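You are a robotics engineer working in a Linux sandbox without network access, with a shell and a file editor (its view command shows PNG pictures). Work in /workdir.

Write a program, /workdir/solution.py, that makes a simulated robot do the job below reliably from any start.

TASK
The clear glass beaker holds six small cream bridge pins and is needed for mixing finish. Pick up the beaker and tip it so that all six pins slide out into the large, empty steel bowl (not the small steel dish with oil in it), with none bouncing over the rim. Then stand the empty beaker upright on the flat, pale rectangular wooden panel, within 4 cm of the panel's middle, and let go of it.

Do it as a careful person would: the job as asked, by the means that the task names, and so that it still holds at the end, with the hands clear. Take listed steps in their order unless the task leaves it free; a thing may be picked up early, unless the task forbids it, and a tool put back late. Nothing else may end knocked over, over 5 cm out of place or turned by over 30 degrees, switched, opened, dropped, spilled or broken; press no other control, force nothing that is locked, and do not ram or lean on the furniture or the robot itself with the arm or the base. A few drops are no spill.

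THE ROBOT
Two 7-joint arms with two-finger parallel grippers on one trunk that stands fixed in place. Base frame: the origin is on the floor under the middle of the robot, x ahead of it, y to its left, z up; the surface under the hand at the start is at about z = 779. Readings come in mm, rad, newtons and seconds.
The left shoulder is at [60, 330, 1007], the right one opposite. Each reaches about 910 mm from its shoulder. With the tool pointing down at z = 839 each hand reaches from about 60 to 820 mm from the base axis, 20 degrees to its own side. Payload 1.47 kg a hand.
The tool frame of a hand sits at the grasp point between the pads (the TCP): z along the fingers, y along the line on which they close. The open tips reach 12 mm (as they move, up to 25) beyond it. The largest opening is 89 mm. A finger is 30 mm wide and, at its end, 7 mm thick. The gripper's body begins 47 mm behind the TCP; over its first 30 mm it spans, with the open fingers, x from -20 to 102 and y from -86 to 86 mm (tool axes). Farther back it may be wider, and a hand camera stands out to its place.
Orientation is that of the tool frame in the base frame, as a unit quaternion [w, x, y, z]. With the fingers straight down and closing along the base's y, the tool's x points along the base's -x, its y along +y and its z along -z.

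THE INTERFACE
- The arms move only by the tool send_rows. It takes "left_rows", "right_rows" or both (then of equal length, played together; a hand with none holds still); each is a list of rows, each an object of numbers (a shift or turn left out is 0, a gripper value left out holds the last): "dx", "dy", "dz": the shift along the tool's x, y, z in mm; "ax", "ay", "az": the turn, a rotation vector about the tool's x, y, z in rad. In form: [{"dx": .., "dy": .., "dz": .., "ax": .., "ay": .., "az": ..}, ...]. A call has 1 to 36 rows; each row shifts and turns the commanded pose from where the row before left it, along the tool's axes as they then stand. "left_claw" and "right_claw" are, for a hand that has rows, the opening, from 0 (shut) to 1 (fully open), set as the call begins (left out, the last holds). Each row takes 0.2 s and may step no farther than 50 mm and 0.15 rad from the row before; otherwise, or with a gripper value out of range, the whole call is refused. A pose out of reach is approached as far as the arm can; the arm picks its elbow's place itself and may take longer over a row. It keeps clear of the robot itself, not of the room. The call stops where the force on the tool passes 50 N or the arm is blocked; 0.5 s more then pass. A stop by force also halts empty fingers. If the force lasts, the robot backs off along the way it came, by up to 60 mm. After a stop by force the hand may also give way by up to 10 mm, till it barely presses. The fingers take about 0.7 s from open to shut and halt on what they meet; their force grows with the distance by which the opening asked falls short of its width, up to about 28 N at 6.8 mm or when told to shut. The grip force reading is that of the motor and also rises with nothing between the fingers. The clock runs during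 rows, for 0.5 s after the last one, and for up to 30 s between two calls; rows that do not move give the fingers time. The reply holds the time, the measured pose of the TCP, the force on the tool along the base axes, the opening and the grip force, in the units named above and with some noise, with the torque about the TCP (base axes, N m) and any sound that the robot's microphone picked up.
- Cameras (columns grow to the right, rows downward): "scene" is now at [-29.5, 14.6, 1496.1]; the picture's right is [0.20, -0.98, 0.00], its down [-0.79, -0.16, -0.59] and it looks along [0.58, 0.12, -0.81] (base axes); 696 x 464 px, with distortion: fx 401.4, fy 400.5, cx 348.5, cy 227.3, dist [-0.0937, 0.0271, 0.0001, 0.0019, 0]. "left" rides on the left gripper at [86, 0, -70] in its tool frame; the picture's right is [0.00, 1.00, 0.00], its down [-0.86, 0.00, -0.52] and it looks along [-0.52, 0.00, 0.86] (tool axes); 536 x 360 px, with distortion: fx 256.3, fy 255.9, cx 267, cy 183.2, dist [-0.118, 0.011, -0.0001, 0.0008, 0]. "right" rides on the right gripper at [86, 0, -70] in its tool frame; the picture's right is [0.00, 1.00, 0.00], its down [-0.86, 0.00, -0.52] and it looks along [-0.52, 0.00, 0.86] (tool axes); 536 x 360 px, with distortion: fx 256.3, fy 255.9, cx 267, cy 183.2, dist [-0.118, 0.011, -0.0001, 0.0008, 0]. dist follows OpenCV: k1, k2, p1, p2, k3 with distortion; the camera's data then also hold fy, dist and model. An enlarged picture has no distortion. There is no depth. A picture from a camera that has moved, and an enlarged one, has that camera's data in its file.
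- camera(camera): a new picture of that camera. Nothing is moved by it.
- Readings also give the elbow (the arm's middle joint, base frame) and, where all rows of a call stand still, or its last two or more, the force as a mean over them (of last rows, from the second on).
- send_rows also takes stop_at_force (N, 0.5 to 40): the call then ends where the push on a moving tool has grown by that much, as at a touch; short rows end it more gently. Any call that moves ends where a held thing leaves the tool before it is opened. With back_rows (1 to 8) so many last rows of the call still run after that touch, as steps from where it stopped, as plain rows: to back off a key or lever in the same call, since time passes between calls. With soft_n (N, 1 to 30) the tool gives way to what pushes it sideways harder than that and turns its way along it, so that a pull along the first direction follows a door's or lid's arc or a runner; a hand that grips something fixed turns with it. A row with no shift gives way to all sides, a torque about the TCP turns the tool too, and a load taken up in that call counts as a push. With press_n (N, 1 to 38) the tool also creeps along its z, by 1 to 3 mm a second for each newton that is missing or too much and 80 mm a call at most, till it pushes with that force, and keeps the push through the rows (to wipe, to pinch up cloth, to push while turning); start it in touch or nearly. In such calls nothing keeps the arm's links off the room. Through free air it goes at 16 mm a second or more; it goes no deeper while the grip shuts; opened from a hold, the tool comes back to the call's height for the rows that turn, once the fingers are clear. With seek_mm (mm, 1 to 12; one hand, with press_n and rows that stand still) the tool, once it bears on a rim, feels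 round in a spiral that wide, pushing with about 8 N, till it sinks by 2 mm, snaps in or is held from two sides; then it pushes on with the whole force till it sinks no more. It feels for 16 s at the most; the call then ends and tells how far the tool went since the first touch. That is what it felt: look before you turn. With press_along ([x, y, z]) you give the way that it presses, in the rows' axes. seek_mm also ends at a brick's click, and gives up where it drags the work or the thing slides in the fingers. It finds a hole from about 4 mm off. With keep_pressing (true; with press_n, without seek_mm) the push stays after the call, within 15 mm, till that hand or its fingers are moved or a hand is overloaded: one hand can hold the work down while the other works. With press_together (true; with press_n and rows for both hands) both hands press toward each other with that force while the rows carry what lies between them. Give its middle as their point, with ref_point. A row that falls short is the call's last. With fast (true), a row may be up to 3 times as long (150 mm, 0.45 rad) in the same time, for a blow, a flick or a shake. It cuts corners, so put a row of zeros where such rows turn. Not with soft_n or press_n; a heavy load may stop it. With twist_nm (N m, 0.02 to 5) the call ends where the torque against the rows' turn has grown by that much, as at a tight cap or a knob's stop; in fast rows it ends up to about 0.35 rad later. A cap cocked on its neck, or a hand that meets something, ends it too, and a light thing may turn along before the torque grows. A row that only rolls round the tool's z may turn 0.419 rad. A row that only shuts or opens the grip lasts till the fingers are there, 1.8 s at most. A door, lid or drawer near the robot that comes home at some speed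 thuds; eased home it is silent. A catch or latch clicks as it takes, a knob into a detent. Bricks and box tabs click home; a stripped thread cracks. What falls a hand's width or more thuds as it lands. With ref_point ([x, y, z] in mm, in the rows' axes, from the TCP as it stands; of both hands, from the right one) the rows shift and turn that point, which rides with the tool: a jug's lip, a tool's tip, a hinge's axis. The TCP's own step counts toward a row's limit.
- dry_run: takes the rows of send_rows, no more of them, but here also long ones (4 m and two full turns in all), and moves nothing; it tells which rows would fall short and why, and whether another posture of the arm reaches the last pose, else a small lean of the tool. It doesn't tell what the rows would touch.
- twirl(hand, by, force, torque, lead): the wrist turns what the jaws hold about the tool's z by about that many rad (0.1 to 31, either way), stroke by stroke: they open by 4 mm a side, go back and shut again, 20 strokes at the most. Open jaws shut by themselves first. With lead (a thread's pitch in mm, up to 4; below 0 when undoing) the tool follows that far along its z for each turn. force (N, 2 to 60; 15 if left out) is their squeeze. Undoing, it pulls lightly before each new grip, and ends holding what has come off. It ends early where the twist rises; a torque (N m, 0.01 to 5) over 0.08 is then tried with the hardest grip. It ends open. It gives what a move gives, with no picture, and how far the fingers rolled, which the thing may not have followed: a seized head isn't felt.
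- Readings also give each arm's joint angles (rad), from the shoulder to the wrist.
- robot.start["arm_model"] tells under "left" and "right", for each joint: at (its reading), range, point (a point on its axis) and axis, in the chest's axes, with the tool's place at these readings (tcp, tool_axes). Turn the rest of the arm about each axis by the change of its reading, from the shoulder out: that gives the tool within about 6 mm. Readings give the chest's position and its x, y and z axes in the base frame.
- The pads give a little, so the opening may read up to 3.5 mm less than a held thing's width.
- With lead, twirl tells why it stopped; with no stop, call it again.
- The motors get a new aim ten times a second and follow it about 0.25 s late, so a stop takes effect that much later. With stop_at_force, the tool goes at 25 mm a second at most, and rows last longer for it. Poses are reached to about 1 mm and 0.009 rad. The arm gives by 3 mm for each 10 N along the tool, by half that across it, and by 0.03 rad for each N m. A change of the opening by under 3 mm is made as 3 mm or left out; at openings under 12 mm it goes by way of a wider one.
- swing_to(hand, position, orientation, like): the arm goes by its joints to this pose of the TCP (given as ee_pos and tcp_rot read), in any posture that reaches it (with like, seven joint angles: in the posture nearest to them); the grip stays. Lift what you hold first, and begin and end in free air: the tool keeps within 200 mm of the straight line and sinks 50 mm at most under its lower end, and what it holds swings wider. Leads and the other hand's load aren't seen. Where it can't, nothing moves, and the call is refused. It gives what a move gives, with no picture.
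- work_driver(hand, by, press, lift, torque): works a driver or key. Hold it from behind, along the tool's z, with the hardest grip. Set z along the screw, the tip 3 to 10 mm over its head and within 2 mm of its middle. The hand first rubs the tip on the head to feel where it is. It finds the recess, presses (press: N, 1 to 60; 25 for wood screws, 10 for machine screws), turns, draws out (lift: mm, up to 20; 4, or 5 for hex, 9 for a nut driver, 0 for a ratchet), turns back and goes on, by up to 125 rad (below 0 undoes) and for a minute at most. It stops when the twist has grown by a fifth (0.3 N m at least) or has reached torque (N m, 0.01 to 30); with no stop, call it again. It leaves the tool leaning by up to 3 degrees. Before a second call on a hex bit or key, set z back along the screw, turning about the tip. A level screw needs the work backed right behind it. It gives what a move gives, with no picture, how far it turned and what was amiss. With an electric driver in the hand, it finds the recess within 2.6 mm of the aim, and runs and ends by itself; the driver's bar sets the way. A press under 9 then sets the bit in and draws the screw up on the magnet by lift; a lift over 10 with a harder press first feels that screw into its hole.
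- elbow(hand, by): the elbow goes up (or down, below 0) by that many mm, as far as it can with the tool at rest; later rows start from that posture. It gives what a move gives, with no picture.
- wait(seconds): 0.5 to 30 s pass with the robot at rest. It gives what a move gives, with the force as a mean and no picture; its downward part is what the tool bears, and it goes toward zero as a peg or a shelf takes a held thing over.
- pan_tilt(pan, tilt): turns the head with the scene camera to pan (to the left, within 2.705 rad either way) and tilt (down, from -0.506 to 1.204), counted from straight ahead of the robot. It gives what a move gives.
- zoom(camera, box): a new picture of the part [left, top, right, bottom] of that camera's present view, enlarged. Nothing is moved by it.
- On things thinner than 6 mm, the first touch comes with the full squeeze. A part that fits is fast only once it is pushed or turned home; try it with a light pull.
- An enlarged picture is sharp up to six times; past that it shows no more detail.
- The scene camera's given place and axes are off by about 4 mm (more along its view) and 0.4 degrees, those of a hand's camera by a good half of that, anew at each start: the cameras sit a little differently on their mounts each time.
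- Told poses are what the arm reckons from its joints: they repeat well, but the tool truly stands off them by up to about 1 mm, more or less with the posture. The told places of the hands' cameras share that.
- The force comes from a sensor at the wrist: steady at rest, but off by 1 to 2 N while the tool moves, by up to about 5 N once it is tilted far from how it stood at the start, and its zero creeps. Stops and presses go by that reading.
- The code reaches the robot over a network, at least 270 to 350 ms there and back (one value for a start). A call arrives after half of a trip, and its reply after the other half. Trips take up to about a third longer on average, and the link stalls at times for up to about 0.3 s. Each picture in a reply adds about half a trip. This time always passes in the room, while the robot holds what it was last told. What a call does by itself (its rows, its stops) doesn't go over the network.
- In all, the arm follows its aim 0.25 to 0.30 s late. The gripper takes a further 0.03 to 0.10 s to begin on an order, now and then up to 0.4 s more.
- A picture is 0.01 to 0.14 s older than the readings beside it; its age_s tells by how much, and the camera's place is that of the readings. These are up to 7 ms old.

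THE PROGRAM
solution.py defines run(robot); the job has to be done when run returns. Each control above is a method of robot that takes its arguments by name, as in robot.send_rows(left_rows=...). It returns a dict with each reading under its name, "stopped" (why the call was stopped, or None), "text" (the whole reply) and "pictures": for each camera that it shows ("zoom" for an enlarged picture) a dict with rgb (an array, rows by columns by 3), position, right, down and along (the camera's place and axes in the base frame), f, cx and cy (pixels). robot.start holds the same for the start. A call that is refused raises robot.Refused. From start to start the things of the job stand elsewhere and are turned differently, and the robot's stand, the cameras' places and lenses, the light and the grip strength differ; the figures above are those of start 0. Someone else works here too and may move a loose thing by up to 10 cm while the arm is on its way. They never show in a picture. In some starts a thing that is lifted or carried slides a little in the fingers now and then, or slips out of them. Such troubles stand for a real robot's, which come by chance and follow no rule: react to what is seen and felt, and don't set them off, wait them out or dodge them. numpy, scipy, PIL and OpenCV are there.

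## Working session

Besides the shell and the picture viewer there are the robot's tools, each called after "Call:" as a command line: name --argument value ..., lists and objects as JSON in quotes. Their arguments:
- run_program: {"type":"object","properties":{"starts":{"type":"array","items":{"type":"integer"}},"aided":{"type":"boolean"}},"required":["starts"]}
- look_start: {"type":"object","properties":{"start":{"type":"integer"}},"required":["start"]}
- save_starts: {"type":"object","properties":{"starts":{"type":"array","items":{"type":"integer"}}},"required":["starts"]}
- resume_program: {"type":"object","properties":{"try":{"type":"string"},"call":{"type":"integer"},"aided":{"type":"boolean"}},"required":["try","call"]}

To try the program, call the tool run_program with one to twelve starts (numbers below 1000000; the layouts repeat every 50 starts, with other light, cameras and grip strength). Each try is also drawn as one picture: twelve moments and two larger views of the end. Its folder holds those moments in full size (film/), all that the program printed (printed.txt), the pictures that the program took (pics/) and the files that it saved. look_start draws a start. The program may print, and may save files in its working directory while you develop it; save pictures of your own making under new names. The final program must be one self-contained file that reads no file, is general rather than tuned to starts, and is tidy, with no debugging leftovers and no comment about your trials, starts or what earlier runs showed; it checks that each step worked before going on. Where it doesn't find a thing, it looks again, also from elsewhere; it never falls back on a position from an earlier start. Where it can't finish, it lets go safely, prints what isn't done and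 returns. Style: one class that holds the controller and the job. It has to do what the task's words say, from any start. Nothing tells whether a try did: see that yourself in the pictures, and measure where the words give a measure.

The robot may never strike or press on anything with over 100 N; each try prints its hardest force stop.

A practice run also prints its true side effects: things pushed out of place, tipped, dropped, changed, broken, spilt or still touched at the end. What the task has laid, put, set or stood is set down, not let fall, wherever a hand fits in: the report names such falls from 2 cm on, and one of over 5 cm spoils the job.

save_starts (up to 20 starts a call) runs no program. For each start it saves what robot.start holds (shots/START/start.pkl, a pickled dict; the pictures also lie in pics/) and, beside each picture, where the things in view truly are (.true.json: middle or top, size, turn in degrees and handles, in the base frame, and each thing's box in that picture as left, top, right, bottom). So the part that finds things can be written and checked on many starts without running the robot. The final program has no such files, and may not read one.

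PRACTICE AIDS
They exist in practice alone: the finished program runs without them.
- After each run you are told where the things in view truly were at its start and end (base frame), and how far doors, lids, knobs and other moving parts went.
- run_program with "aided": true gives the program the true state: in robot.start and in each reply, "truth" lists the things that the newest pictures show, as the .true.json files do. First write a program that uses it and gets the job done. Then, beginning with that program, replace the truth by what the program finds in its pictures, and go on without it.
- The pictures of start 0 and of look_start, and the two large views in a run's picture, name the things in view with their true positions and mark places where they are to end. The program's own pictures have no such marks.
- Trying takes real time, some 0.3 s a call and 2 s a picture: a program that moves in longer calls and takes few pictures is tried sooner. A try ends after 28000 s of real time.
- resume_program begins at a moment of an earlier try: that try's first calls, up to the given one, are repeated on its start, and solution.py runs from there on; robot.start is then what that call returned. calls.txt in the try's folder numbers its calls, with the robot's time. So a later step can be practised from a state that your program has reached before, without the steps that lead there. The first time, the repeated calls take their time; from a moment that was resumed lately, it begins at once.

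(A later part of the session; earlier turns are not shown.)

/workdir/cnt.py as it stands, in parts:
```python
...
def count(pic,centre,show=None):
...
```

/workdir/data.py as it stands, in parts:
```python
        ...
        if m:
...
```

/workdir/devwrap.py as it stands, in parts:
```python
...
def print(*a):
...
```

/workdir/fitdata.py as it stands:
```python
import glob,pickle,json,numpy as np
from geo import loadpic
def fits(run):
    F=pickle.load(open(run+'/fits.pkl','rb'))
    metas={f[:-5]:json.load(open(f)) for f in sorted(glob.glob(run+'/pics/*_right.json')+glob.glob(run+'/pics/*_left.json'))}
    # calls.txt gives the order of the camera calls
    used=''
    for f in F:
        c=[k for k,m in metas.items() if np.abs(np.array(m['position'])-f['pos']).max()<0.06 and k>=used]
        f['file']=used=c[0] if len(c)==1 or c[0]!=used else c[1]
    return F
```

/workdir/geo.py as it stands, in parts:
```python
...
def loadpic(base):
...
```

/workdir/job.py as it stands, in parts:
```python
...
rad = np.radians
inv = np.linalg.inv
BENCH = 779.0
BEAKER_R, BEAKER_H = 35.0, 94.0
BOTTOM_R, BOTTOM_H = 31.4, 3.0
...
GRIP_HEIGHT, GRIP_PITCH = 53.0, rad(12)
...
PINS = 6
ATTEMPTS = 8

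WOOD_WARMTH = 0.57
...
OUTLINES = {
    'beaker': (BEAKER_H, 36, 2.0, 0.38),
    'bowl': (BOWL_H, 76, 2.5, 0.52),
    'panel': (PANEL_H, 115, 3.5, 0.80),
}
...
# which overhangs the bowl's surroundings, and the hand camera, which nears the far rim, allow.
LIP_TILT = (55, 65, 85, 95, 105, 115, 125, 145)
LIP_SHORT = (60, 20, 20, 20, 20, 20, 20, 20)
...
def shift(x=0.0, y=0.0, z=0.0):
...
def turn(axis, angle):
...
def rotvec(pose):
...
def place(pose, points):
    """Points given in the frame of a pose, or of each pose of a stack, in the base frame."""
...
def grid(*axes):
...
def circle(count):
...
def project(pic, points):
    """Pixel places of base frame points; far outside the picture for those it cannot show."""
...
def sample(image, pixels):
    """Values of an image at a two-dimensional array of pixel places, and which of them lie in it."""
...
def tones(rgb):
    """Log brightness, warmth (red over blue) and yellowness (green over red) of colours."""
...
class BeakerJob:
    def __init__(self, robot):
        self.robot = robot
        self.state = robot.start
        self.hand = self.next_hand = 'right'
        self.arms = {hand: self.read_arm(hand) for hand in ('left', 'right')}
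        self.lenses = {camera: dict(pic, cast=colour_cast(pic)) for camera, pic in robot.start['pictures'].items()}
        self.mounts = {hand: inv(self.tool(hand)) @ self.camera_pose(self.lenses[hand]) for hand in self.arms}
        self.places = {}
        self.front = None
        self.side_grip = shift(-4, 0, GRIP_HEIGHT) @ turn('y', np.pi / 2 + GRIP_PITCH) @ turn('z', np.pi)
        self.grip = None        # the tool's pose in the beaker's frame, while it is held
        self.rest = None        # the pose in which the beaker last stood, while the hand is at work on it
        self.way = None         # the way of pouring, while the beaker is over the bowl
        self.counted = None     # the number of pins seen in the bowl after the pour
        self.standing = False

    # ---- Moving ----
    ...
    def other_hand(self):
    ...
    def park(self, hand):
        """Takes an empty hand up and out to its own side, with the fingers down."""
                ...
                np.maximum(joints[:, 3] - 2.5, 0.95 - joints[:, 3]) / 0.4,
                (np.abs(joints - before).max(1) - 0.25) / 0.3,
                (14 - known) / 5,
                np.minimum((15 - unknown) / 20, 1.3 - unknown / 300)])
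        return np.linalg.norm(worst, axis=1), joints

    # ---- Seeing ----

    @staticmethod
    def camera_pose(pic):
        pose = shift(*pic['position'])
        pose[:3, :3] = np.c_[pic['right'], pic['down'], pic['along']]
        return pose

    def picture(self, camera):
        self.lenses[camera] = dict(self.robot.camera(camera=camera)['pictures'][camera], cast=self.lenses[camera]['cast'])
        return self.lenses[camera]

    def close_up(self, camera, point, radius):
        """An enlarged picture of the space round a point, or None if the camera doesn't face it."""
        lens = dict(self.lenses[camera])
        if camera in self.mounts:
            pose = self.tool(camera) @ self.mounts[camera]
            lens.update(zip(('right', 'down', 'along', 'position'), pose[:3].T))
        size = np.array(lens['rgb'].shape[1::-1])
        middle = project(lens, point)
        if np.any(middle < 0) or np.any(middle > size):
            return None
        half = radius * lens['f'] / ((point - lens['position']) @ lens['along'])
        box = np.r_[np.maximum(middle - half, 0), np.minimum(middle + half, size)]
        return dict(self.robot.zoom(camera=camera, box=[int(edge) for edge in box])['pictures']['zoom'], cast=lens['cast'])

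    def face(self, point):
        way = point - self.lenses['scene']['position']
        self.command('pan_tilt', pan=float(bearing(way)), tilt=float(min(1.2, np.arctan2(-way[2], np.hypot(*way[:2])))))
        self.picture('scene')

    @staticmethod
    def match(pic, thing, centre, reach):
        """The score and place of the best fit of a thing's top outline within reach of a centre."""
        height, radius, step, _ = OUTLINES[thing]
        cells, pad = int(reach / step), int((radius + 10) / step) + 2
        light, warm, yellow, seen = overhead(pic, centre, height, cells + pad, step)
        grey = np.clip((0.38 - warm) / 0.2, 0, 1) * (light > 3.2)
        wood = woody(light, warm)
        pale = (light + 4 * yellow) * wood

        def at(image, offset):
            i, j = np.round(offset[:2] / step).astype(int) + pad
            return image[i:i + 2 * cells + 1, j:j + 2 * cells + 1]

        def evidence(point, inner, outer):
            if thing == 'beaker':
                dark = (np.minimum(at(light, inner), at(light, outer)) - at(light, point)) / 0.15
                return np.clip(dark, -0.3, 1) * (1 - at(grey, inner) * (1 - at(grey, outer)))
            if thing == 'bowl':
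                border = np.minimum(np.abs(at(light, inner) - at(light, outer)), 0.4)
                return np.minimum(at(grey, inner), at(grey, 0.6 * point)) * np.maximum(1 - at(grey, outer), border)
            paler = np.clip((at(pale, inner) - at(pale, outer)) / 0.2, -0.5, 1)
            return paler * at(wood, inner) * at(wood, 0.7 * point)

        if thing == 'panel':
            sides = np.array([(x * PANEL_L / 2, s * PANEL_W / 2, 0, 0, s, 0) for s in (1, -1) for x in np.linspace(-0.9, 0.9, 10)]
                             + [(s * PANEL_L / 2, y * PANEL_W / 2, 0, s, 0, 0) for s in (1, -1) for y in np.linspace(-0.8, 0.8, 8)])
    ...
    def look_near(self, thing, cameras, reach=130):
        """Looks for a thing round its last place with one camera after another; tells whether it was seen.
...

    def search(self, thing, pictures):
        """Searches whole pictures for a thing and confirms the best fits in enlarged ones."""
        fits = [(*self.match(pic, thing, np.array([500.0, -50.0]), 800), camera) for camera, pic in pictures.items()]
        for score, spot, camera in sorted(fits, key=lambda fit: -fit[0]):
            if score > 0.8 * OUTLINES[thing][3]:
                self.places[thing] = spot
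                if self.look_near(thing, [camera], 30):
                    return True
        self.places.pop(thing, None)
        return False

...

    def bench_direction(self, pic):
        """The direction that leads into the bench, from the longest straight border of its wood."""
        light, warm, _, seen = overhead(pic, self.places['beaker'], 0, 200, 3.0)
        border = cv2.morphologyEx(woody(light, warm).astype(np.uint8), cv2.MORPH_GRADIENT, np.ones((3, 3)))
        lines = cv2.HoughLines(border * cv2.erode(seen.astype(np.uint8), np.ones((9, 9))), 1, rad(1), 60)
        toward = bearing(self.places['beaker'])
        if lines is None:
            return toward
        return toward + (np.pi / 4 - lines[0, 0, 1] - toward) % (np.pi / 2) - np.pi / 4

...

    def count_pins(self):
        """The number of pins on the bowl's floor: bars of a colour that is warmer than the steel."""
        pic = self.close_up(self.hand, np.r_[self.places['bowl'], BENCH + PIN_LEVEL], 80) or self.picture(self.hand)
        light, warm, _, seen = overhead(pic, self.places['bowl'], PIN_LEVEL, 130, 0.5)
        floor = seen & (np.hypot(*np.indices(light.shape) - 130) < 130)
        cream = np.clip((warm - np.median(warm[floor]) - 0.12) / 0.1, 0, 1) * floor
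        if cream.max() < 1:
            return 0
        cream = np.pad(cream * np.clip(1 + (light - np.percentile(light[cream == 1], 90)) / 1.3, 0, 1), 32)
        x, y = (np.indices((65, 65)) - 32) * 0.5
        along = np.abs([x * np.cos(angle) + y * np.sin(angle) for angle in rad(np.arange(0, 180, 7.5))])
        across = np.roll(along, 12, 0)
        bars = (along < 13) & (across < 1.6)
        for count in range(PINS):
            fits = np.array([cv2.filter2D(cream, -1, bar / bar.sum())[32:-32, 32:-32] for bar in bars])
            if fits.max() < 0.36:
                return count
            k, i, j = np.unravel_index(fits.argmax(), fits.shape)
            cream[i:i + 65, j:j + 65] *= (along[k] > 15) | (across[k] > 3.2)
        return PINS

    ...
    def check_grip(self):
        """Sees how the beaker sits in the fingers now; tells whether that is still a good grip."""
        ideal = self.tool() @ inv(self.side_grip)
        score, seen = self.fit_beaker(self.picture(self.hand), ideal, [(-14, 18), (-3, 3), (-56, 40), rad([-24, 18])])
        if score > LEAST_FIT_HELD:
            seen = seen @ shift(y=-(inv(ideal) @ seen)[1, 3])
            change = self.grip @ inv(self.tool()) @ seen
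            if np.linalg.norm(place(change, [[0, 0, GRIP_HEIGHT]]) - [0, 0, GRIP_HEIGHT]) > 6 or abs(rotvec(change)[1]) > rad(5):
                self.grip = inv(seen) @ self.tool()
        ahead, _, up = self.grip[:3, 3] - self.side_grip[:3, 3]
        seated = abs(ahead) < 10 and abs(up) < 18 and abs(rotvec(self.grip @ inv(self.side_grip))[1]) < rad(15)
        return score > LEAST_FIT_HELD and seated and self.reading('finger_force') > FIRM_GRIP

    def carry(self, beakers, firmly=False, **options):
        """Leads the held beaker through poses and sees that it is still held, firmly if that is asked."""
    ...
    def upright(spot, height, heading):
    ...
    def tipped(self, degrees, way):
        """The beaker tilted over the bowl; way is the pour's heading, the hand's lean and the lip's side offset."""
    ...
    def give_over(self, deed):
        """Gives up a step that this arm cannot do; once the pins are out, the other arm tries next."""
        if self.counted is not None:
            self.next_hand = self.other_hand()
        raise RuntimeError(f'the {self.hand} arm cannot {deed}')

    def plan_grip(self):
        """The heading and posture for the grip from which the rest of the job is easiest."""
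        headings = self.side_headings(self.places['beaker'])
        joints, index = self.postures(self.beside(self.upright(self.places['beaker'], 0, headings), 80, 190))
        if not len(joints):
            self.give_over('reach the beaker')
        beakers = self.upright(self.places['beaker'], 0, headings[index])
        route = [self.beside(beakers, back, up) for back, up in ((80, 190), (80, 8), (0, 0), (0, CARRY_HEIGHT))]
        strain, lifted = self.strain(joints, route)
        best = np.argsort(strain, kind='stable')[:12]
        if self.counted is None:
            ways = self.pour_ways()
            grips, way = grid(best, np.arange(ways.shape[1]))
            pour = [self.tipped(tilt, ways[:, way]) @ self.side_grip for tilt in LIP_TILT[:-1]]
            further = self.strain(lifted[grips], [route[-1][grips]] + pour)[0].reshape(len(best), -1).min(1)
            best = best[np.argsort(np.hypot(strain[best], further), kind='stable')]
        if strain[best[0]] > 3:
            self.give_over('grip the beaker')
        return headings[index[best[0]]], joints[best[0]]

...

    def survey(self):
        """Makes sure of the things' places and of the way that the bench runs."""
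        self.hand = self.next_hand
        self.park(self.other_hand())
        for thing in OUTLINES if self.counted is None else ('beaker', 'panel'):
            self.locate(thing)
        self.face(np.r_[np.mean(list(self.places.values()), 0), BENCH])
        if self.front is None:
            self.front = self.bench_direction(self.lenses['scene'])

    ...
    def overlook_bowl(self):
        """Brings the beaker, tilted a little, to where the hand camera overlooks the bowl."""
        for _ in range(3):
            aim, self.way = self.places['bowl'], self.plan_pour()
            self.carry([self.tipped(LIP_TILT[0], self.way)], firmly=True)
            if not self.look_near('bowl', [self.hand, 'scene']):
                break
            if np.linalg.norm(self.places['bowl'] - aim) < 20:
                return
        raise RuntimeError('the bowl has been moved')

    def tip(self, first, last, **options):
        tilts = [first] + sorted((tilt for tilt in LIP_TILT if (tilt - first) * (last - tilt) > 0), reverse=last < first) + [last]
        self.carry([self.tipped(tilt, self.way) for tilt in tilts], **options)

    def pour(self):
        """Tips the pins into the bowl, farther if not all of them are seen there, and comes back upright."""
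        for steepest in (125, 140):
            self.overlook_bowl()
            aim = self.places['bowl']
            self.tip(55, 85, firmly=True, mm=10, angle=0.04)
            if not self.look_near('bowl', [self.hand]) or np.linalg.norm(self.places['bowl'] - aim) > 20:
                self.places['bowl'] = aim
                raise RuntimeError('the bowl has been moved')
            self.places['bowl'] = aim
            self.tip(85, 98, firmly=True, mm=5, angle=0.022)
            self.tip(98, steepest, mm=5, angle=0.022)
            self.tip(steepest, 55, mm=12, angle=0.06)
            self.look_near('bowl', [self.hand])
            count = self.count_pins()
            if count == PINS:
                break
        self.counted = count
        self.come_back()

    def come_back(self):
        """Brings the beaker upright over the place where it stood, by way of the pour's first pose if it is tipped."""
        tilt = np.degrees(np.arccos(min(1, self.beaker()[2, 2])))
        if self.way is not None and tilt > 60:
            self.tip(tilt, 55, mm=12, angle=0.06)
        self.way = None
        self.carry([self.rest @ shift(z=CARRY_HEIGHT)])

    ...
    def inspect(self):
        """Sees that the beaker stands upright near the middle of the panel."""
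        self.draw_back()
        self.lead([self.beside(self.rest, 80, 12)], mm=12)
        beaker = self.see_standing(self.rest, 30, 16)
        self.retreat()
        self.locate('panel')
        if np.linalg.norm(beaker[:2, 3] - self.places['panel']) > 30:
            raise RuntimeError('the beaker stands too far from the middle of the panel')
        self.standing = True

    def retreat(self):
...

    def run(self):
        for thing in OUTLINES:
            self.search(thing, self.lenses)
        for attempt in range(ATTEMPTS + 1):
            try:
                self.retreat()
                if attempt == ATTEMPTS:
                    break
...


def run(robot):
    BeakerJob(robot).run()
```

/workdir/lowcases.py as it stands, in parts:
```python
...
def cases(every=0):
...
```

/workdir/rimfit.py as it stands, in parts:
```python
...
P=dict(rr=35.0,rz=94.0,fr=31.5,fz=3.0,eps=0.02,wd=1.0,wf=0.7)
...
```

View /workdir/pics/b.png

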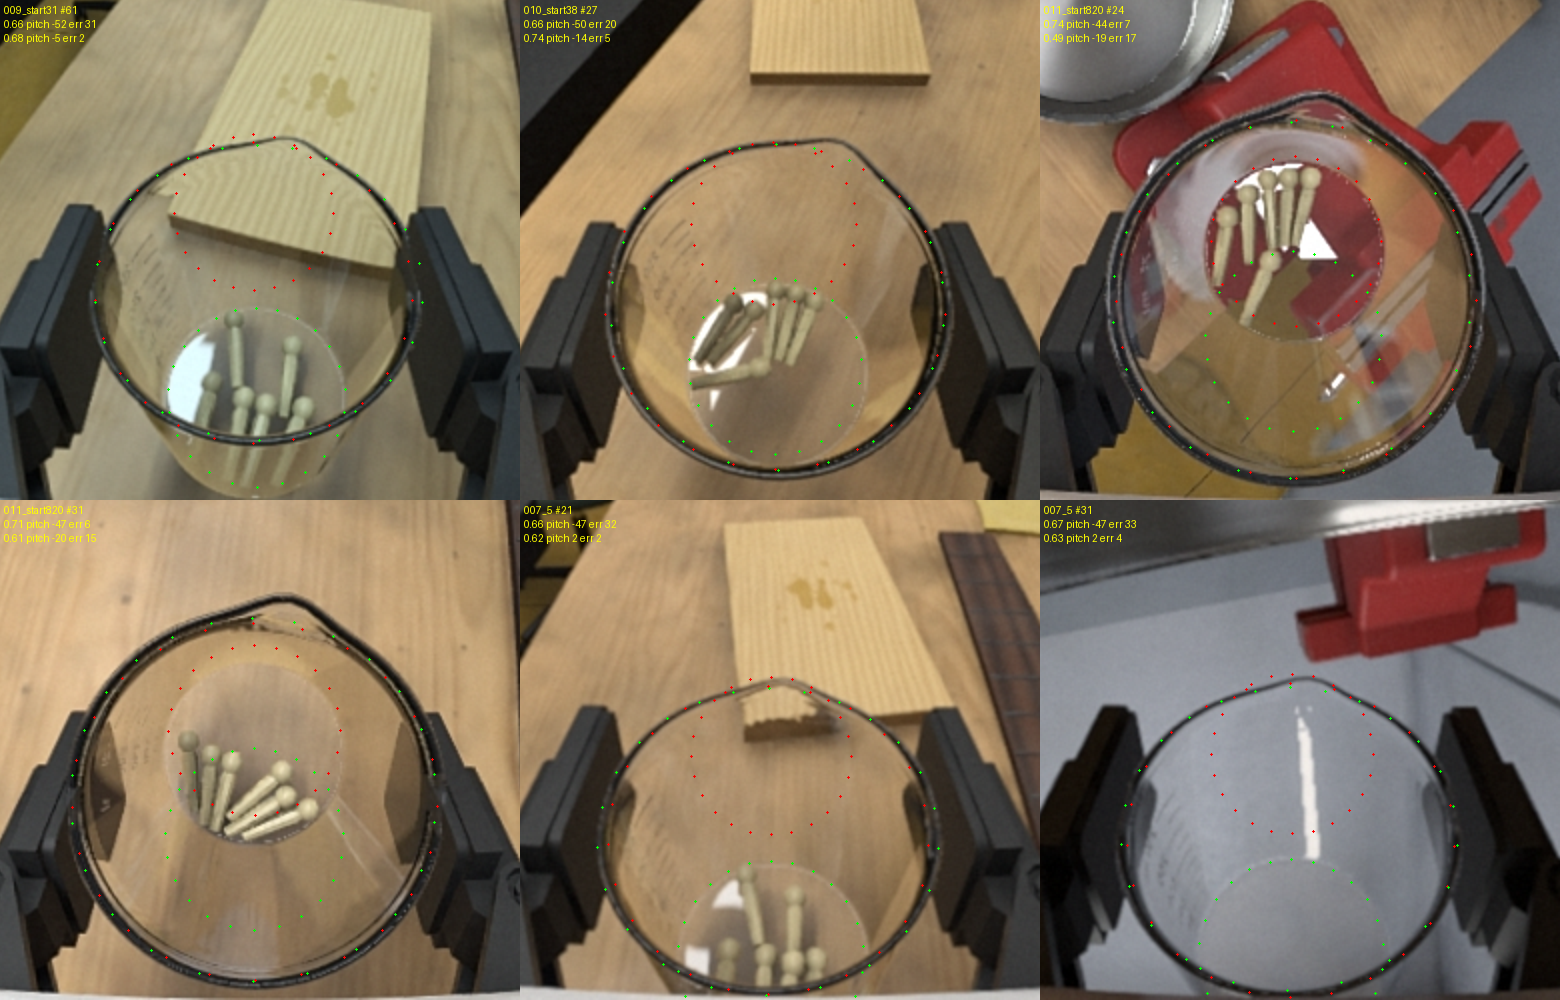

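```bash
cd /workdir && cat > tune3.py <<'E'
from lowcases import *
from multiprocessing import Pool
import sys
np.set_printoptions(precision=2,suppress=True,linewidth=200)
def fit(pic,guess,ranges,far=0.05,w=0.7,gapr=6,n=20,beam=30,rr=35.0):
    light = cv2.GaussianBlur(tones(pic['rgb'])[0], (0, 0), 0.8)
    slope_u, slope_v = cv2.Sobel(light, -1, 1, 0, scale=1 / 8), cv2.Sobel(light, -1, 0, 1, scale=1 / 8)
    edges = np.dstack([slope_u ** 2 - slope_v ** 2, 2 * slope_u * slope_v, slope_u ** 2 + slope_v ** 2])
    ring = circle(40); far_half = ring[ring[:, 0] > far]
    outline = np.r_[ring * rr + [0, 0, BEAKER_H], far_half * BOTTOM_R + [0, 0, BOTTOM_H]]
    onward = outline + np.cross([0, 0, 1], np.r_[ring, far_half])
    def poses(x, y, z, pitch): return guess @ shift(z=GRIP_HEIGHT) @ turn('y', pitch) @ shift(x, y, z - GRIP_HEIGHT)
    def scores(stack, directions):
        points = place(stack, outline); pixels = project(pic, points)
        along = project(pic, place(stack, onward)) - pixels
        normal = along[..., ::-1] * [1, -1] / (np.linalg.norm(along, axis=-1, keepdims=True) + 1e-6)
        found, seen = sample(directions, pixels)
        u, v = np.moveaxis(normal, -1, 0)
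        edge = (found[..., 0] * (u * u - v * v) + found[..., 1] * 2 * u * v) * seen
        gap = normal * (1.5 + 2.2 * pic['f'] / np.linalg.norm(points - pic['position'], axis=-1, keepdims=True))
        on, inner, outer = (sample(light, (pixels + k * gap)[:, :40].astype(np.float32))[0] for k in (0, 1, -1))
        dark = np.tanh(np.maximum(np.minimum(inner, outer) - on, -0.1) / 0.35) * seen[:, :40]
        eye = place(inv(stack), [pic['position']]); b=outline[40:]
        crossing = b + (eye - b) * (BEAKER_H - BOTTOM_H) / (eye[..., 2:] - BOTTOM_H)
        free = np.abs(np.linalg.norm(crossing[..., :2], axis=-1) - BEAKER_R) > gapr
        return (edge[:, :40].mean(1) + dark.mean(1) + w * (edge[:, 40:]*free).sum(1)/n) / 2.7
    steps = np.array([2, 2, 2, rad(3)]) * (np.ptp(ranges, axis=1) > 0)
    trials = np.transpose(grid(*(np.arange(low, high + 1e-6, step or 1) for (low, high), step in zip(ranges, steps))))
    for blur in (2.5, 1.5, 1.0, 1.0):
        smooth = cv2.GaussianBlur(edges, (0, 0), blur); directions = smooth[..., :2] / (smooth[..., 2:] + 1e-4)
        score = np.concatenate([scores(poses(*trials[i:i + 8000].T), directions) for i in range(0, len(trials), 8000)])
        best, steps = trials[np.argsort(-score)[:beam]], steps / 2
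        trials = np.unique(np.concatenate(best[:, None] + steps * np.transpose(grid(*[np.arange(-2, 3)] * 4))).round(5), axis=0)
    return float(score.max()), poses(*best[0])
def one(a):
    c,k=a; p=loadpic(c[2]); out=[]
    for band in ([-60,-33],[-30,18]):
        s,B=fit(p,c[3],[(-14,14),(-2,2),(-56,6),rad(band)],**k)
        out.append((s,np.linalg.norm(place(B,[[0,0,47.5]])[0]-c[4]),abs(np.degrees(np.arccos(np.clip(B[2,2],-1,1)))-c[5]),np.degrees(rotvec(inv(c[3])@B)[1])))
    return out
if __name__=='__main__':
    cv2.setNumThreads(1); C=cases()
    for k in eval(sys.argv[1]):
        with Pool(2) as P: R=np.array(P.map(one,[(c,k) for c in C]))
        good=R[:,:,1].argmin(1); i=np.arange(len(R)); margin=R[i,good,0]-R[i,1-good,0]; far=R[i,1-good,1]>12; win=R[i,R[:,:,0].argmax(1)]
        print(k,'margin',np.sort(margin[far])[:5],'median %.2f'%np.median(margin[far]),'| winner: score min %.2f err mean %.1f max %.1f tilt mean %.1f max %.1f'%(win[:,0].min(),win[:,1].mean(),win[:,1].max(),win[:,2].mean(),win[:,2].max()),[C[j][:2] for j in np.argsort(np.where(far,margin,9))[:2]],flush=True)
E
time OMP_NUM_THREADS=1 python3 tune3.py "[dict(gapr=-1,n=19),dict(n=19),dict(gapr=9,n=19),dict(far=-2,n=28),dict(far=-2,n=28,gapr=9),dict(far=-0.5,n=22,gapr=8)]"
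```

```text
{'gapr': -1, 'n': 19} margin [-0.14 -0.1  -0.07 -0.06 -0.04] median 0.05 | winner: score min 0.52 err mean 6.6 max 33.2 tilt mean 5.4 max 47.2 [('010_start26', 29), ('010_start26', 31)]
{'n': 19} margin [0.01 0.06 0.06 0.07 0.07] median 0.12 | winner: score min 0.52 err mean 4.0 max 8.8 tilt mean 1.1 max 14.6 [('007_5', 24), ('010_start38', 56)]
{'gapr': 9, 'n': 19} margin [0.03 0.06 0.06 0.06 0.06] median 0.09 | winner: score min 0.51 err mean 3.9 max 7.7 tilt mean 1.0 max 11.6 [('007_5', 24), ('010_start38', 56)]
{'far': -2, 'n': 28} margin [0.   0.04 0.04 0.04 0.05] median 0.07 | winner: score min 0.50 err mean 3.8 max 7.9 tilt mean 0.8 max 4.1 [('007_5', 24), ('011_start302', 41)]
{'far': -2, 'n': 28, 'gapr': 9} margin [0.01 0.02 0.02 0.03 0.03] median 0.05 | winner: score min 0.49 err mean 4.0 max 10.0 tilt mean 1.0 max 10.1 [('009_start31', 61), ('007_5', 24)]
{'far': -0.5, 'n': 22, 'gapr': 8} margin [0.01 0.04 0.05 0.06 0.07] median 0.10 | winner: score min 0.51 err mean 3.8 max 7.7 tilt mean 0.8 max 2.4 [('007_5', 24), ('007_5', 31)]
real	3m46.438s
user	5m55.136s
sys	0m43.619s
```

```bash
cd /workdir && cp job.py job_beam.py && python3 - <<'E'
s=open('job.py').read()
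a=s.index("    @staticmethod\n    def fit_beaker"); b=s.index("    def count_pins")
s=s[:a]+'''    @staticmethod
    def fit_beaker(pic, guess, ranges):
        """The score and pose of the beaker near a guess, from its rim and bottom in a close picture.

        The ranges hold its least and greatest shift along its x, y and z and turn about the line between the pads.
        Two turns fit the rim alike, so the bottom decides; it only counts where it cannot be taken for the rim.
        """
        light = cv2.GaussianBlur(tones(pic['rgb'])[0], (0, 0), 0.8)
        slope_u, slope_v = cv2.Sobel(light, -1, 1, 0, scale=1 / 8), cv2.Sobel(light, -1, 0, 1, scale=1 / 8)
        edges = np.dstack([slope_u ** 2 - slope_v ** 2, 2 * slope_u * slope_v, slope_u ** 2 + slope_v ** 2])
        ring = circle(40)
        arc = ring[ring[:, 0] > -0.5]
        outline = np.r_[ring * BEAKER_R + [0, 0, BEAKER_H], arc * BOTTOM_R + [0, 0, BOTTOM_H]]
        onward = outline + np.cross([0, 0, 1], np.r_[ring, arc])
        rim, bottom = slice(len(ring)), slice(len(ring), None)

        def poses(x, y, z, pitch):
            return guess @ shift(z=GRIP_HEIGHT) @ turn('y', pitch) @ shift(x, y, z - GRIP_HEIGHT)

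        def scores(trials, directions):
            stack = poses(*trials.T)
            pixels = project(pic, place(stack, outline))
            along = project(pic, place(stack, onward)) - pixels
            normal = along[..., ::-1] * [1, -1] / (np.linalg.norm(along, axis=-1, keepdims=True) + 1e-6)
            found, seen = sample(directions, pixels)
            u, v = np.moveaxis(normal, -1, 0)
            edge = (found[..., 0] * (u * u - v * v) + found[..., 1] * 2 * u * v) * seen
            sight = place(inv(stack), [pic['position']]) - outline
            gap = normal[:, rim] * (1.5 + 2.2 * pic['f'] / np.linalg.norm(sight[:, rim], axis=-1, keepdims=True))
            on, inner, outer = (sample(light, np.float32(pixels[:, rim] + k * gap))[0] for k in (0, 1, -1))
            dark = np.tanh(np.maximum(np.minimum(inner, outer) - on, -0.1) / 0.35) * seen[:, rim]
            crossing = outline[bottom] + sight[:, bottom] * (BEAKER_H - BOTTOM_H) / sight[:, bottom, 2:]
            apart = np.abs(np.linalg.norm(crossing[..., :2], axis=-1) - BEAKER_R) > 8
            fit = edge[:, rim].mean(1) + dark.mean(1) + 0.85 * (edge[:, bottom] * apart).mean(1)
            return fit / 2.7 - 0.05 * trials[:, 3] ** 2

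        steps = np.array([2, 2, 2, rad(3)]) * (np.ptp(ranges, axis=1) > 0)
        axes = [np.arange(low, high + 1e-6, step or 1) for (low, high), step in zip(ranges, steps)]
        trials, around = np.transpose(grid(*axes)), np.transpose(grid(*[np.arange(-2, 3)] * 4))
        for blur in (2.5, 1.5, 1.0, 1.0):
            smooth = cv2.GaussianBlur(edges, (0, 0), blur)
            directions = smooth[..., :2] / (smooth[..., 2:] + 1e-4)
            score = np.concatenate([scores(trials[i:i + 8000], directions) for i in range(0, len(trials), 8000)])
            best, steps = trials[np.argsort(-score)[:30]], steps / 2
            trials = np.unique(np.concatenate(best[:, None] + steps * around).round(5), axis=0)
        return float(score.max()), poses(*best[0])

'''+s[b:]
s=s.replace("[(-14, 18), (-3, 3), (-56, 40), rad([-24, 18])]","[(-14, 14), (-2, 2), (-56, 40), rad([-57, 21])]")
open('job.py','w').write(s)
E
cat > evalall.py <<'E'
from lowcases import *
import job, job_beam, time
from multiprocessing import Pool
np.set_printoptions(precision=2,suppress=True,linewidth=200)
C=[c+(None,) for c in cases(every=5)]
for r in sorted(glob.glob('runs/0*')):
    if r[5:8]>='008':
        for f in fits(r):
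            if f['ranges'][3][0]==0 and f['n']%3==0 and f['score']>0.5: C.append((r[5:],f['n'],f['file'],f['guess'],np.array(f['truth']['centre']),f['truth']['tilt'],'stand',f['ranges']))
def one(c):
    p=loadpic(c[2]); out=[]
    for M,rg in ((job_beam,[(-14, 18), (-3, 3), (-56, 40), rad([-24, 18])]),(job,[(-14, 14), (-2, 2), (-56, 40), rad([-57, 21])])):
        t0=time.process_time()
        s,B=M.BeakerJob.fit_beaker(p,c[3],c[7] or rg)
        out.append((s,np.linalg.norm(place(B,[[0,0,47.5]])[0]-c[4]),abs(np.degrees(np.arccos(np.clip(B[2,2],-1,1)))-c[5]),time.process_time()-t0))
    return out
if __name__=='__main__':
    cv2.setNumThreads(1)
    with Pool(2) as P: R=np.array(P.map(one,C))
    for kind in (True,False,'stand'):
        r=R[[str(c[6])==str(kind) for c in C]]
        print(kind,len(r),'mean',r.mean(0).ravel(),'max',r.max(0).ravel(),'min score',r.min(0)[:,0])
    for c,r in zip(C,R):
        if r[1,1]>8 or r[1,2]>3.5: print(c[:2],c[6],r[:,:3].ravel())
E
time OMP_NUM_THREADS=1 python3 evalall.py
```

```text
True 49 mean [0.63 4.7  1.64 0.93 0.63 3.8  0.81 1.24] max [ 0.76 16.47 14.19  1.31  0.75  7.74  2.35  1.73] min score [0.51 0.51]
False 80 mean [0.67 3.21 0.68 0.91 0.62 3.3  0.94 1.22] max [0.85 7.54 2.11 1.21 0.81 7.17 5.31 1.52] min score [0.53 0.49]
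stand 78 mean [0.71 3.01 0.   0.21 0.73 3.04 0.   0.24] max [0.8  7.15 0.   0.36 0.83 7.28 0.   0.38] min score [0.58 0.54]
('009_start22', 25) False [0.59 3.85 0.73 0.51 7.17 4.85]
('010_start30', 45) False [0.74 2.53 0.41 0.68 4.   4.51]
('011_start1122', 40) False [0.55 7.54 0.66 0.49 7.17 4.4 ]
('011_start237', 55) False [0.63 1.97 0.81 0.57 4.5  5.31]
real	2m45.431s
user	4m45.924s
sys	0m28.721s
```

```bash
cd /workdir && python3 - <<'E'
s=open('job.py').read()
old="""            apart = np.abs(np.linalg.norm(crossing[..., :2], axis=-1) - BEAKER_R) > 8
"""
new="""            radius = np.linalg.norm(crossing[..., :2], axis=-1)
            apart = (np.abs(radius - BEAKER_R) > 8) | ((crossing * arc).sum(-1) < 0.5 * radius)
"""
assert old in s
open('job.py','w').write(s.replace(old,new))
E
time OMP_NUM_THREADS=1 python3 evalall.py; cat > margins.py <<'E'
from lowcases import *
from multiprocessing import Pool
np.set_printoptions(precision=2,suppress=True,linewidth=200)
def one(c):
    p=loadpic(c[2]); out=[]
    for band in ([-57,-33],[-30,18]):
        s,B=BeakerJob.fit_beaker(p,c[3],[(-14,14),(-2,2),(-56,6),rad(band)])
        out.append((s,np.linalg.norm(place(B,[[0,0,47.5]])[0]-c[4])))
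    return out
if __name__=='__main__':
    cv2.setNumThreads(1); C=cases()
    with Pool(2) as P: R=np.array(P.map(one,C))
    good=R[:,:,1].argmin(1); i=np.arange(len(R)); margin=R[i,good,0]-R[i,1-good,0]
    print(np.sort(margin)); print([(c[1],round(m,2)) for c,m in zip(C,margin) if '820' in c[0]])
E
OMP_NUM_THREADS=1 python3 margins.py
```

```text
True 49 mean [0.63 4.7  1.64 0.93 0.65 3.81 0.74 1.27] max [ 0.76 16.47 14.19  1.12  0.75  7.74  2.35  1.48] min score [0.51 0.53]
False 80 mean [0.67 3.21 0.68 0.9  0.64 3.26 0.76 1.25] max [0.85 7.54 2.11 1.15 0.84 7.33 4.3  1.57] min score [0.53 0.51]
stand 78 mean [0.71 3.01 0.   0.24 0.74 3.04 0.   0.28] max [0.8  7.15 0.   0.38 0.84 7.28 0.   0.44] min score [0.58 0.58]
('011_start1205', 30) False [0.6  3.85 1.36 0.57 5.91 4.3 ]
[0.02 0.03 0.03 0.04 0.04 0.05 0.08 0.1  0.1  0.1  0.11 0.11 0.11 0.11 0.12 0.12 0.12 0.12 0.13 0.13 0.13 0.14 0.14 0.15 0.15 0.15 0.15 0.15 0.16 0.16 0.17 0.17 0.17 0.17 0.18 0.18 0.18 0.18 0.19
 0.19 0.19 0.19 0.19 0.19 0.21 0.21 0.21 0.25 0.26]
[(24, np.float64(0.15)), (25, np.float64(0.15)), (27, np.float64(0.11)), (29, np.float64(0.05)), (31, np.float64(0.04)), (33, np.float64(0.03))]
real	2m53.534s
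user	4m51.554s
sys	0m31.108s
```

```bash
cd /workdir && python3 - <<'E'
s=open('job.py').read()
def rep(a,b,n=1):
    global s
    assert s.count(a)==n,(a,s.count(a))
    s=s.replace(a,b)
rep("ATTEMPTS = 8\n","POUR_TILTS = (125, 132, 140)\nATTEMPTS = 10\n")
rep("""        self.counted = None     # the number of pins seen in the bowl after the pour
        self.standing = False
""","""        self.tilts = list(POUR_TILTS)
        self.counted = 0        # the number of pins seen in the bowl
""")
rep("        self.standing = False\n","")
rep("        self.standing = True\n","")
rep("        if self.counted is not None:\n","        if self.poured():\n")
rep("        if self.counted is None:\n            ways","        if not self.poured():\n            ways")
a=s.index("    def search(self, thing, pictures):"); b=s.index("    def bench_direction")
s=s[:a]+'''    def search(self, thing):
        """Searches each camera's latest picture for a thing and confirms the best fits in enlarged ones."""
        ahead = np.array([500.0, -50.0])
        fits = [(*self.match(pic, thing, ahead, 800), camera) for camera, pic in self.lenses.items()]
        for score, spot, camera in sorted(fits, key=lambda fit: -fit[0]):
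            if score > 0.8 * OUTLINES[thing][3]:
                self.places[thing] = spot
                if self.look_near(thing, [camera], 30):
                    return True
        self.places.pop(thing, None)
        return False

    def locate(self, thing):
        """Finds a thing; if it is not in view, with the hands aside and the head turning along the bench."""
        if self.look_near(thing, ['scene', 'left', 'right']) if thing in self.places else self.search(thing):
            return
        for hand in self.arms:
            self.park(hand)
            self.picture(hand)
        for heading in (-0.2, -0.9, 0.5):
            self.face(place(turn('z', heading), [[550, 0, BENCH]])[0])
            if self.search(thing):
                return
        raise RuntimeError(f'the {thing} cannot be found')

'''+s[b:]
rep("""    def survey(self):
        \"\"\"Makes sure of the things' places and of the way that the bench runs.\"\"\"
        self.hand = self.next_hand
        self.park(self.other_hand())
        for thing in OUTLINES if self.counted is None else ('beaker', 'panel'):
            self.locate(thing)
""","""    def poured(self):
        return self.counted == PINS or not self.tilts

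    def survey(self):
        \"\"\"Makes sure of the things' places and of the way that the bench runs.\"\"\"
        self.hand = self.next_hand
        for thing in ('beaker', 'panel') if self.poured() else ('beaker', 'bowl', 'panel'):
            self.locate(thing)
        self.park(self.other_hand())
""")
a=s.index("    def tip(self, first"); b=s.index("    def come_back")
s=s[:a]+'''    def tip(self, first, last, **options):
        passed = sorted((tilt for tilt in LIP_TILT if (tilt - first) * (last - tilt) > 0), reverse=last < first)
        self.carry([self.tipped(tilt, self.way) for tilt in (first, *passed, last)], **options)

    def pour(self):
        """Tips the pins into the bowl, farther if not all of them are seen there, and comes back upright."""
        while not self.poured():
            self.overlook_bowl()
            aim = self.places['bowl']
            self.tip(LOOK_TILT, 85, firmly=True, mm=10, angle=0.04)
            stays = self.look_near('bowl', [self.hand]) and np.linalg.norm(self.places['bowl'] - aim) < 20
            self.places['bowl'] = aim
            if not stays:
                raise RuntimeError('the bowl has been moved')
            self.tip(85, 98, firmly=True, mm=5, angle=0.022)
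            steepest = self.tilts.pop(0)
            self.tip(98, steepest, mm=5, angle=0.022)
            self.tip(steepest, LOOK_TILT, mm=12, angle=0.06)
            self.look_near('bowl', [self.hand])
            self.counted = self.count_pins()
        if self.way is not None:
            self.come_back()

'''+s[b:]
rep("""        if self.way is not None and tilt > 60:
            self.tip(tilt, 55, mm=12, angle=0.06)""","""        if self.way is not None and tilt > LOOK_TILT + 5:
            self.tip(tilt, LOOK_TILT, mm=12, angle=0.06)""")
rep("self.tipped(LIP_TILT[0], self.way)","self.tipped(LOOK_TILT, self.way)")
rep("LIP_TILT = (55, 65,","LOOK_TILT = 55\nLIP_TILT = (LOOK_TILT, 65,")
a=s.index("    def run(self):"); b=s.index("def run(robot):")
s=s[:a]+'''    def attempt(self, *steps):
        """Takes steps in turn, up to the first that fails; tells whether all of them worked."""
        try:
            for step in steps:
                step()
        except (RuntimeError, self.robot.Refused) as trouble:
            print(f'Setback: {trouble}.')
            return False
        return True

    def run(self):
        steps = (self.retreat, self.survey, self.pick_up, self.pour, self.stand_on_panel, self.inspect)
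        standing = any(self.attempt(*steps) for _ in range(ATTEMPTS))
        if not self.attempt(self.retreat) and self.grip is not None:
            self.attempt(self.give_up)
        if self.counted < PINS:
            print(f'Not done: {self.counted} of the {PINS} pins were seen in the bowl.')
        if not standing:
            print('Not done: the beaker does not stand on the middle of the panel.')
        if self.counted == PINS and standing:
            print('Done: the pins lie in the bowl and the beaker stands on the panel.')


'''+s[b:]
open('job.py','w').write(s)
E
awk 'length>120 {print FNR": "$0}' job.py; sed -n 1,62p job.py
```

```text
283:         back, left, up = np.moveaxis(place(inv(shift(*self.places['bowl'], BENCH) @ turn('z', self.front)), balls), -1, 0)
320:         self.lenses[camera] = dict(self.robot.camera(camera=camera)['pictures'][camera], cast=self.lenses[camera]['cast'])
335:         return dict(self.robot.zoom(camera=camera, box=[int(edge) for edge in box])['pictures']['zoom'], cast=lens['cast'])
367:             sides = np.array([(x * PANEL_L / 2, s * PANEL_W / 2, 0, 0, s, 0) for s in (1, -1) for x in np.linspace(-0.9, 0.9, 10)]
368:                              + [(s * PANEL_L / 2, y * PANEL_W / 2, 0, s, 0, 0) for s in (1, -1) for y in np.linspace(-0.8, 0.8, 8)])
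369:             shapes = [(place(yaw, sides[:, :3]), place(yaw, sides[:, 3:])) for yaw in turn('z', rad(np.arange(0, 180, 4)))]
523:             if np.linalg.norm(place(change, [[0, 0, GRIP_HEIGHT]]) - [0, 0, GRIP_HEIGHT]) > 6 or abs(rotvec(change)[1]) > rad(5):
623:         score, seen = self.fit_beaker(self.picture(self.hand), guess, [(-span, span), (-span, span), (-rise, rise), (0, 0)])
"""Tip the bridge pins from the beaker into the steel bowl, then stand the beaker on the panel.

The beaker is gripped from the side with the hand camera above it, so that the
camera sees its rim and contents all the time. It is tipped sideways, along the
bench, with the hand above it and the lip low over the bowl.

Lengths are in mm and angles in rad. Poses are 4 x 4 matrices in the base frame
and may come in stacks. The beaker's frame sits in the middle of its foot, with z
along its axis and x pointing away from the hand.
"""
import cv2
import numpy as np
from scipy.spatial.transform import Rotation

rad = np.radians
inv = np.linalg.inv

BENCH = 779.0
BEAKER_R, BEAKER_H = 35.0, 94.0
BOTTOM_R, BOTTOM_H = 31.4, 3.0
BOWL_R, BOWL_H, PIN_LEVEL = 73.5, 42.0, 17.0
PANEL_L, PANEL_W, PANEL_H = 200.0, 110.0, 12.0
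GRIP_HEIGHT, GRIP_PITCH = 53.0, rad(12)
CARRY_HEIGHT = 45.0
FIRM_GRIP = 10.0
PINS = 6
POUR_TILTS = (125, 132, 140)
ATTEMPTS = 10

WOOD_WARMTH = 0.57
OWN_BODY = 160.0    # what seems to lie at a smaller x than this is the robot itself
LEAST_FIT_STANDING, LEAST_FIT_HELD = 0.48, 0.35

# For each thing: the height and radius of its outline, the grid step of the search, the least score.
OUTLINES = {
    'beaker': (BEAKER_H, 36, 2.0, 0.38),
    'bowl': (BOWL_H, 76, 2.5, 0.52),
    'panel': (PANEL_H, 115, 3.5, 0.80),
}

# Balls (x, y, z, radius) in the tool frame that cover fingers, knuckles, body, camera and wrist.
HAND = np.array([
    (0, 42, 6, 12), (0, -42, 6, 12), (0, 45, -15, 15), (0, -45, -15, 15),
    (0, 68, -62, 18), (0, -68, -62, 18), (0, 22, -80, 34), (0, -22, -80, 34),
    (0, 15, -115, 38), (0, -15, -115, 38), (86, 0, -70, 22), (0, 0, -170, 42), (0, 0, -220, 44),
], float)

# For each tilt in degrees: how far short of the bowl's middle the lip stays, and its height over the bench.
# At the first tilt the hand camera overlooks the bowl. From there the lip goes as low as the beaker's foot,
# which overhangs the bowl's surroundings, and the hand camera, which nears the far rim, allow.
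LOOK_TILT = 55
LIP_TILT = (LOOK_TILT, 65, 85, 95, 105, 115, 125, 145)
LIP_SHORT = (60, 20, 20, 20, 20, 20, 20, 20)
LIP_HEIGHT = (200, 135, 92, 76, 59, 49, 54, 84)


def shift(x=0.0, y=0.0, z=0.0):
    x, y, z = np.broadcast_arrays(x, y, z)
    pose = np.tile(np.eye(4), x.shape + (1, 1))
    pose[..., :3, 3] = np.stack([x, y, z], -1)
    return pose
```

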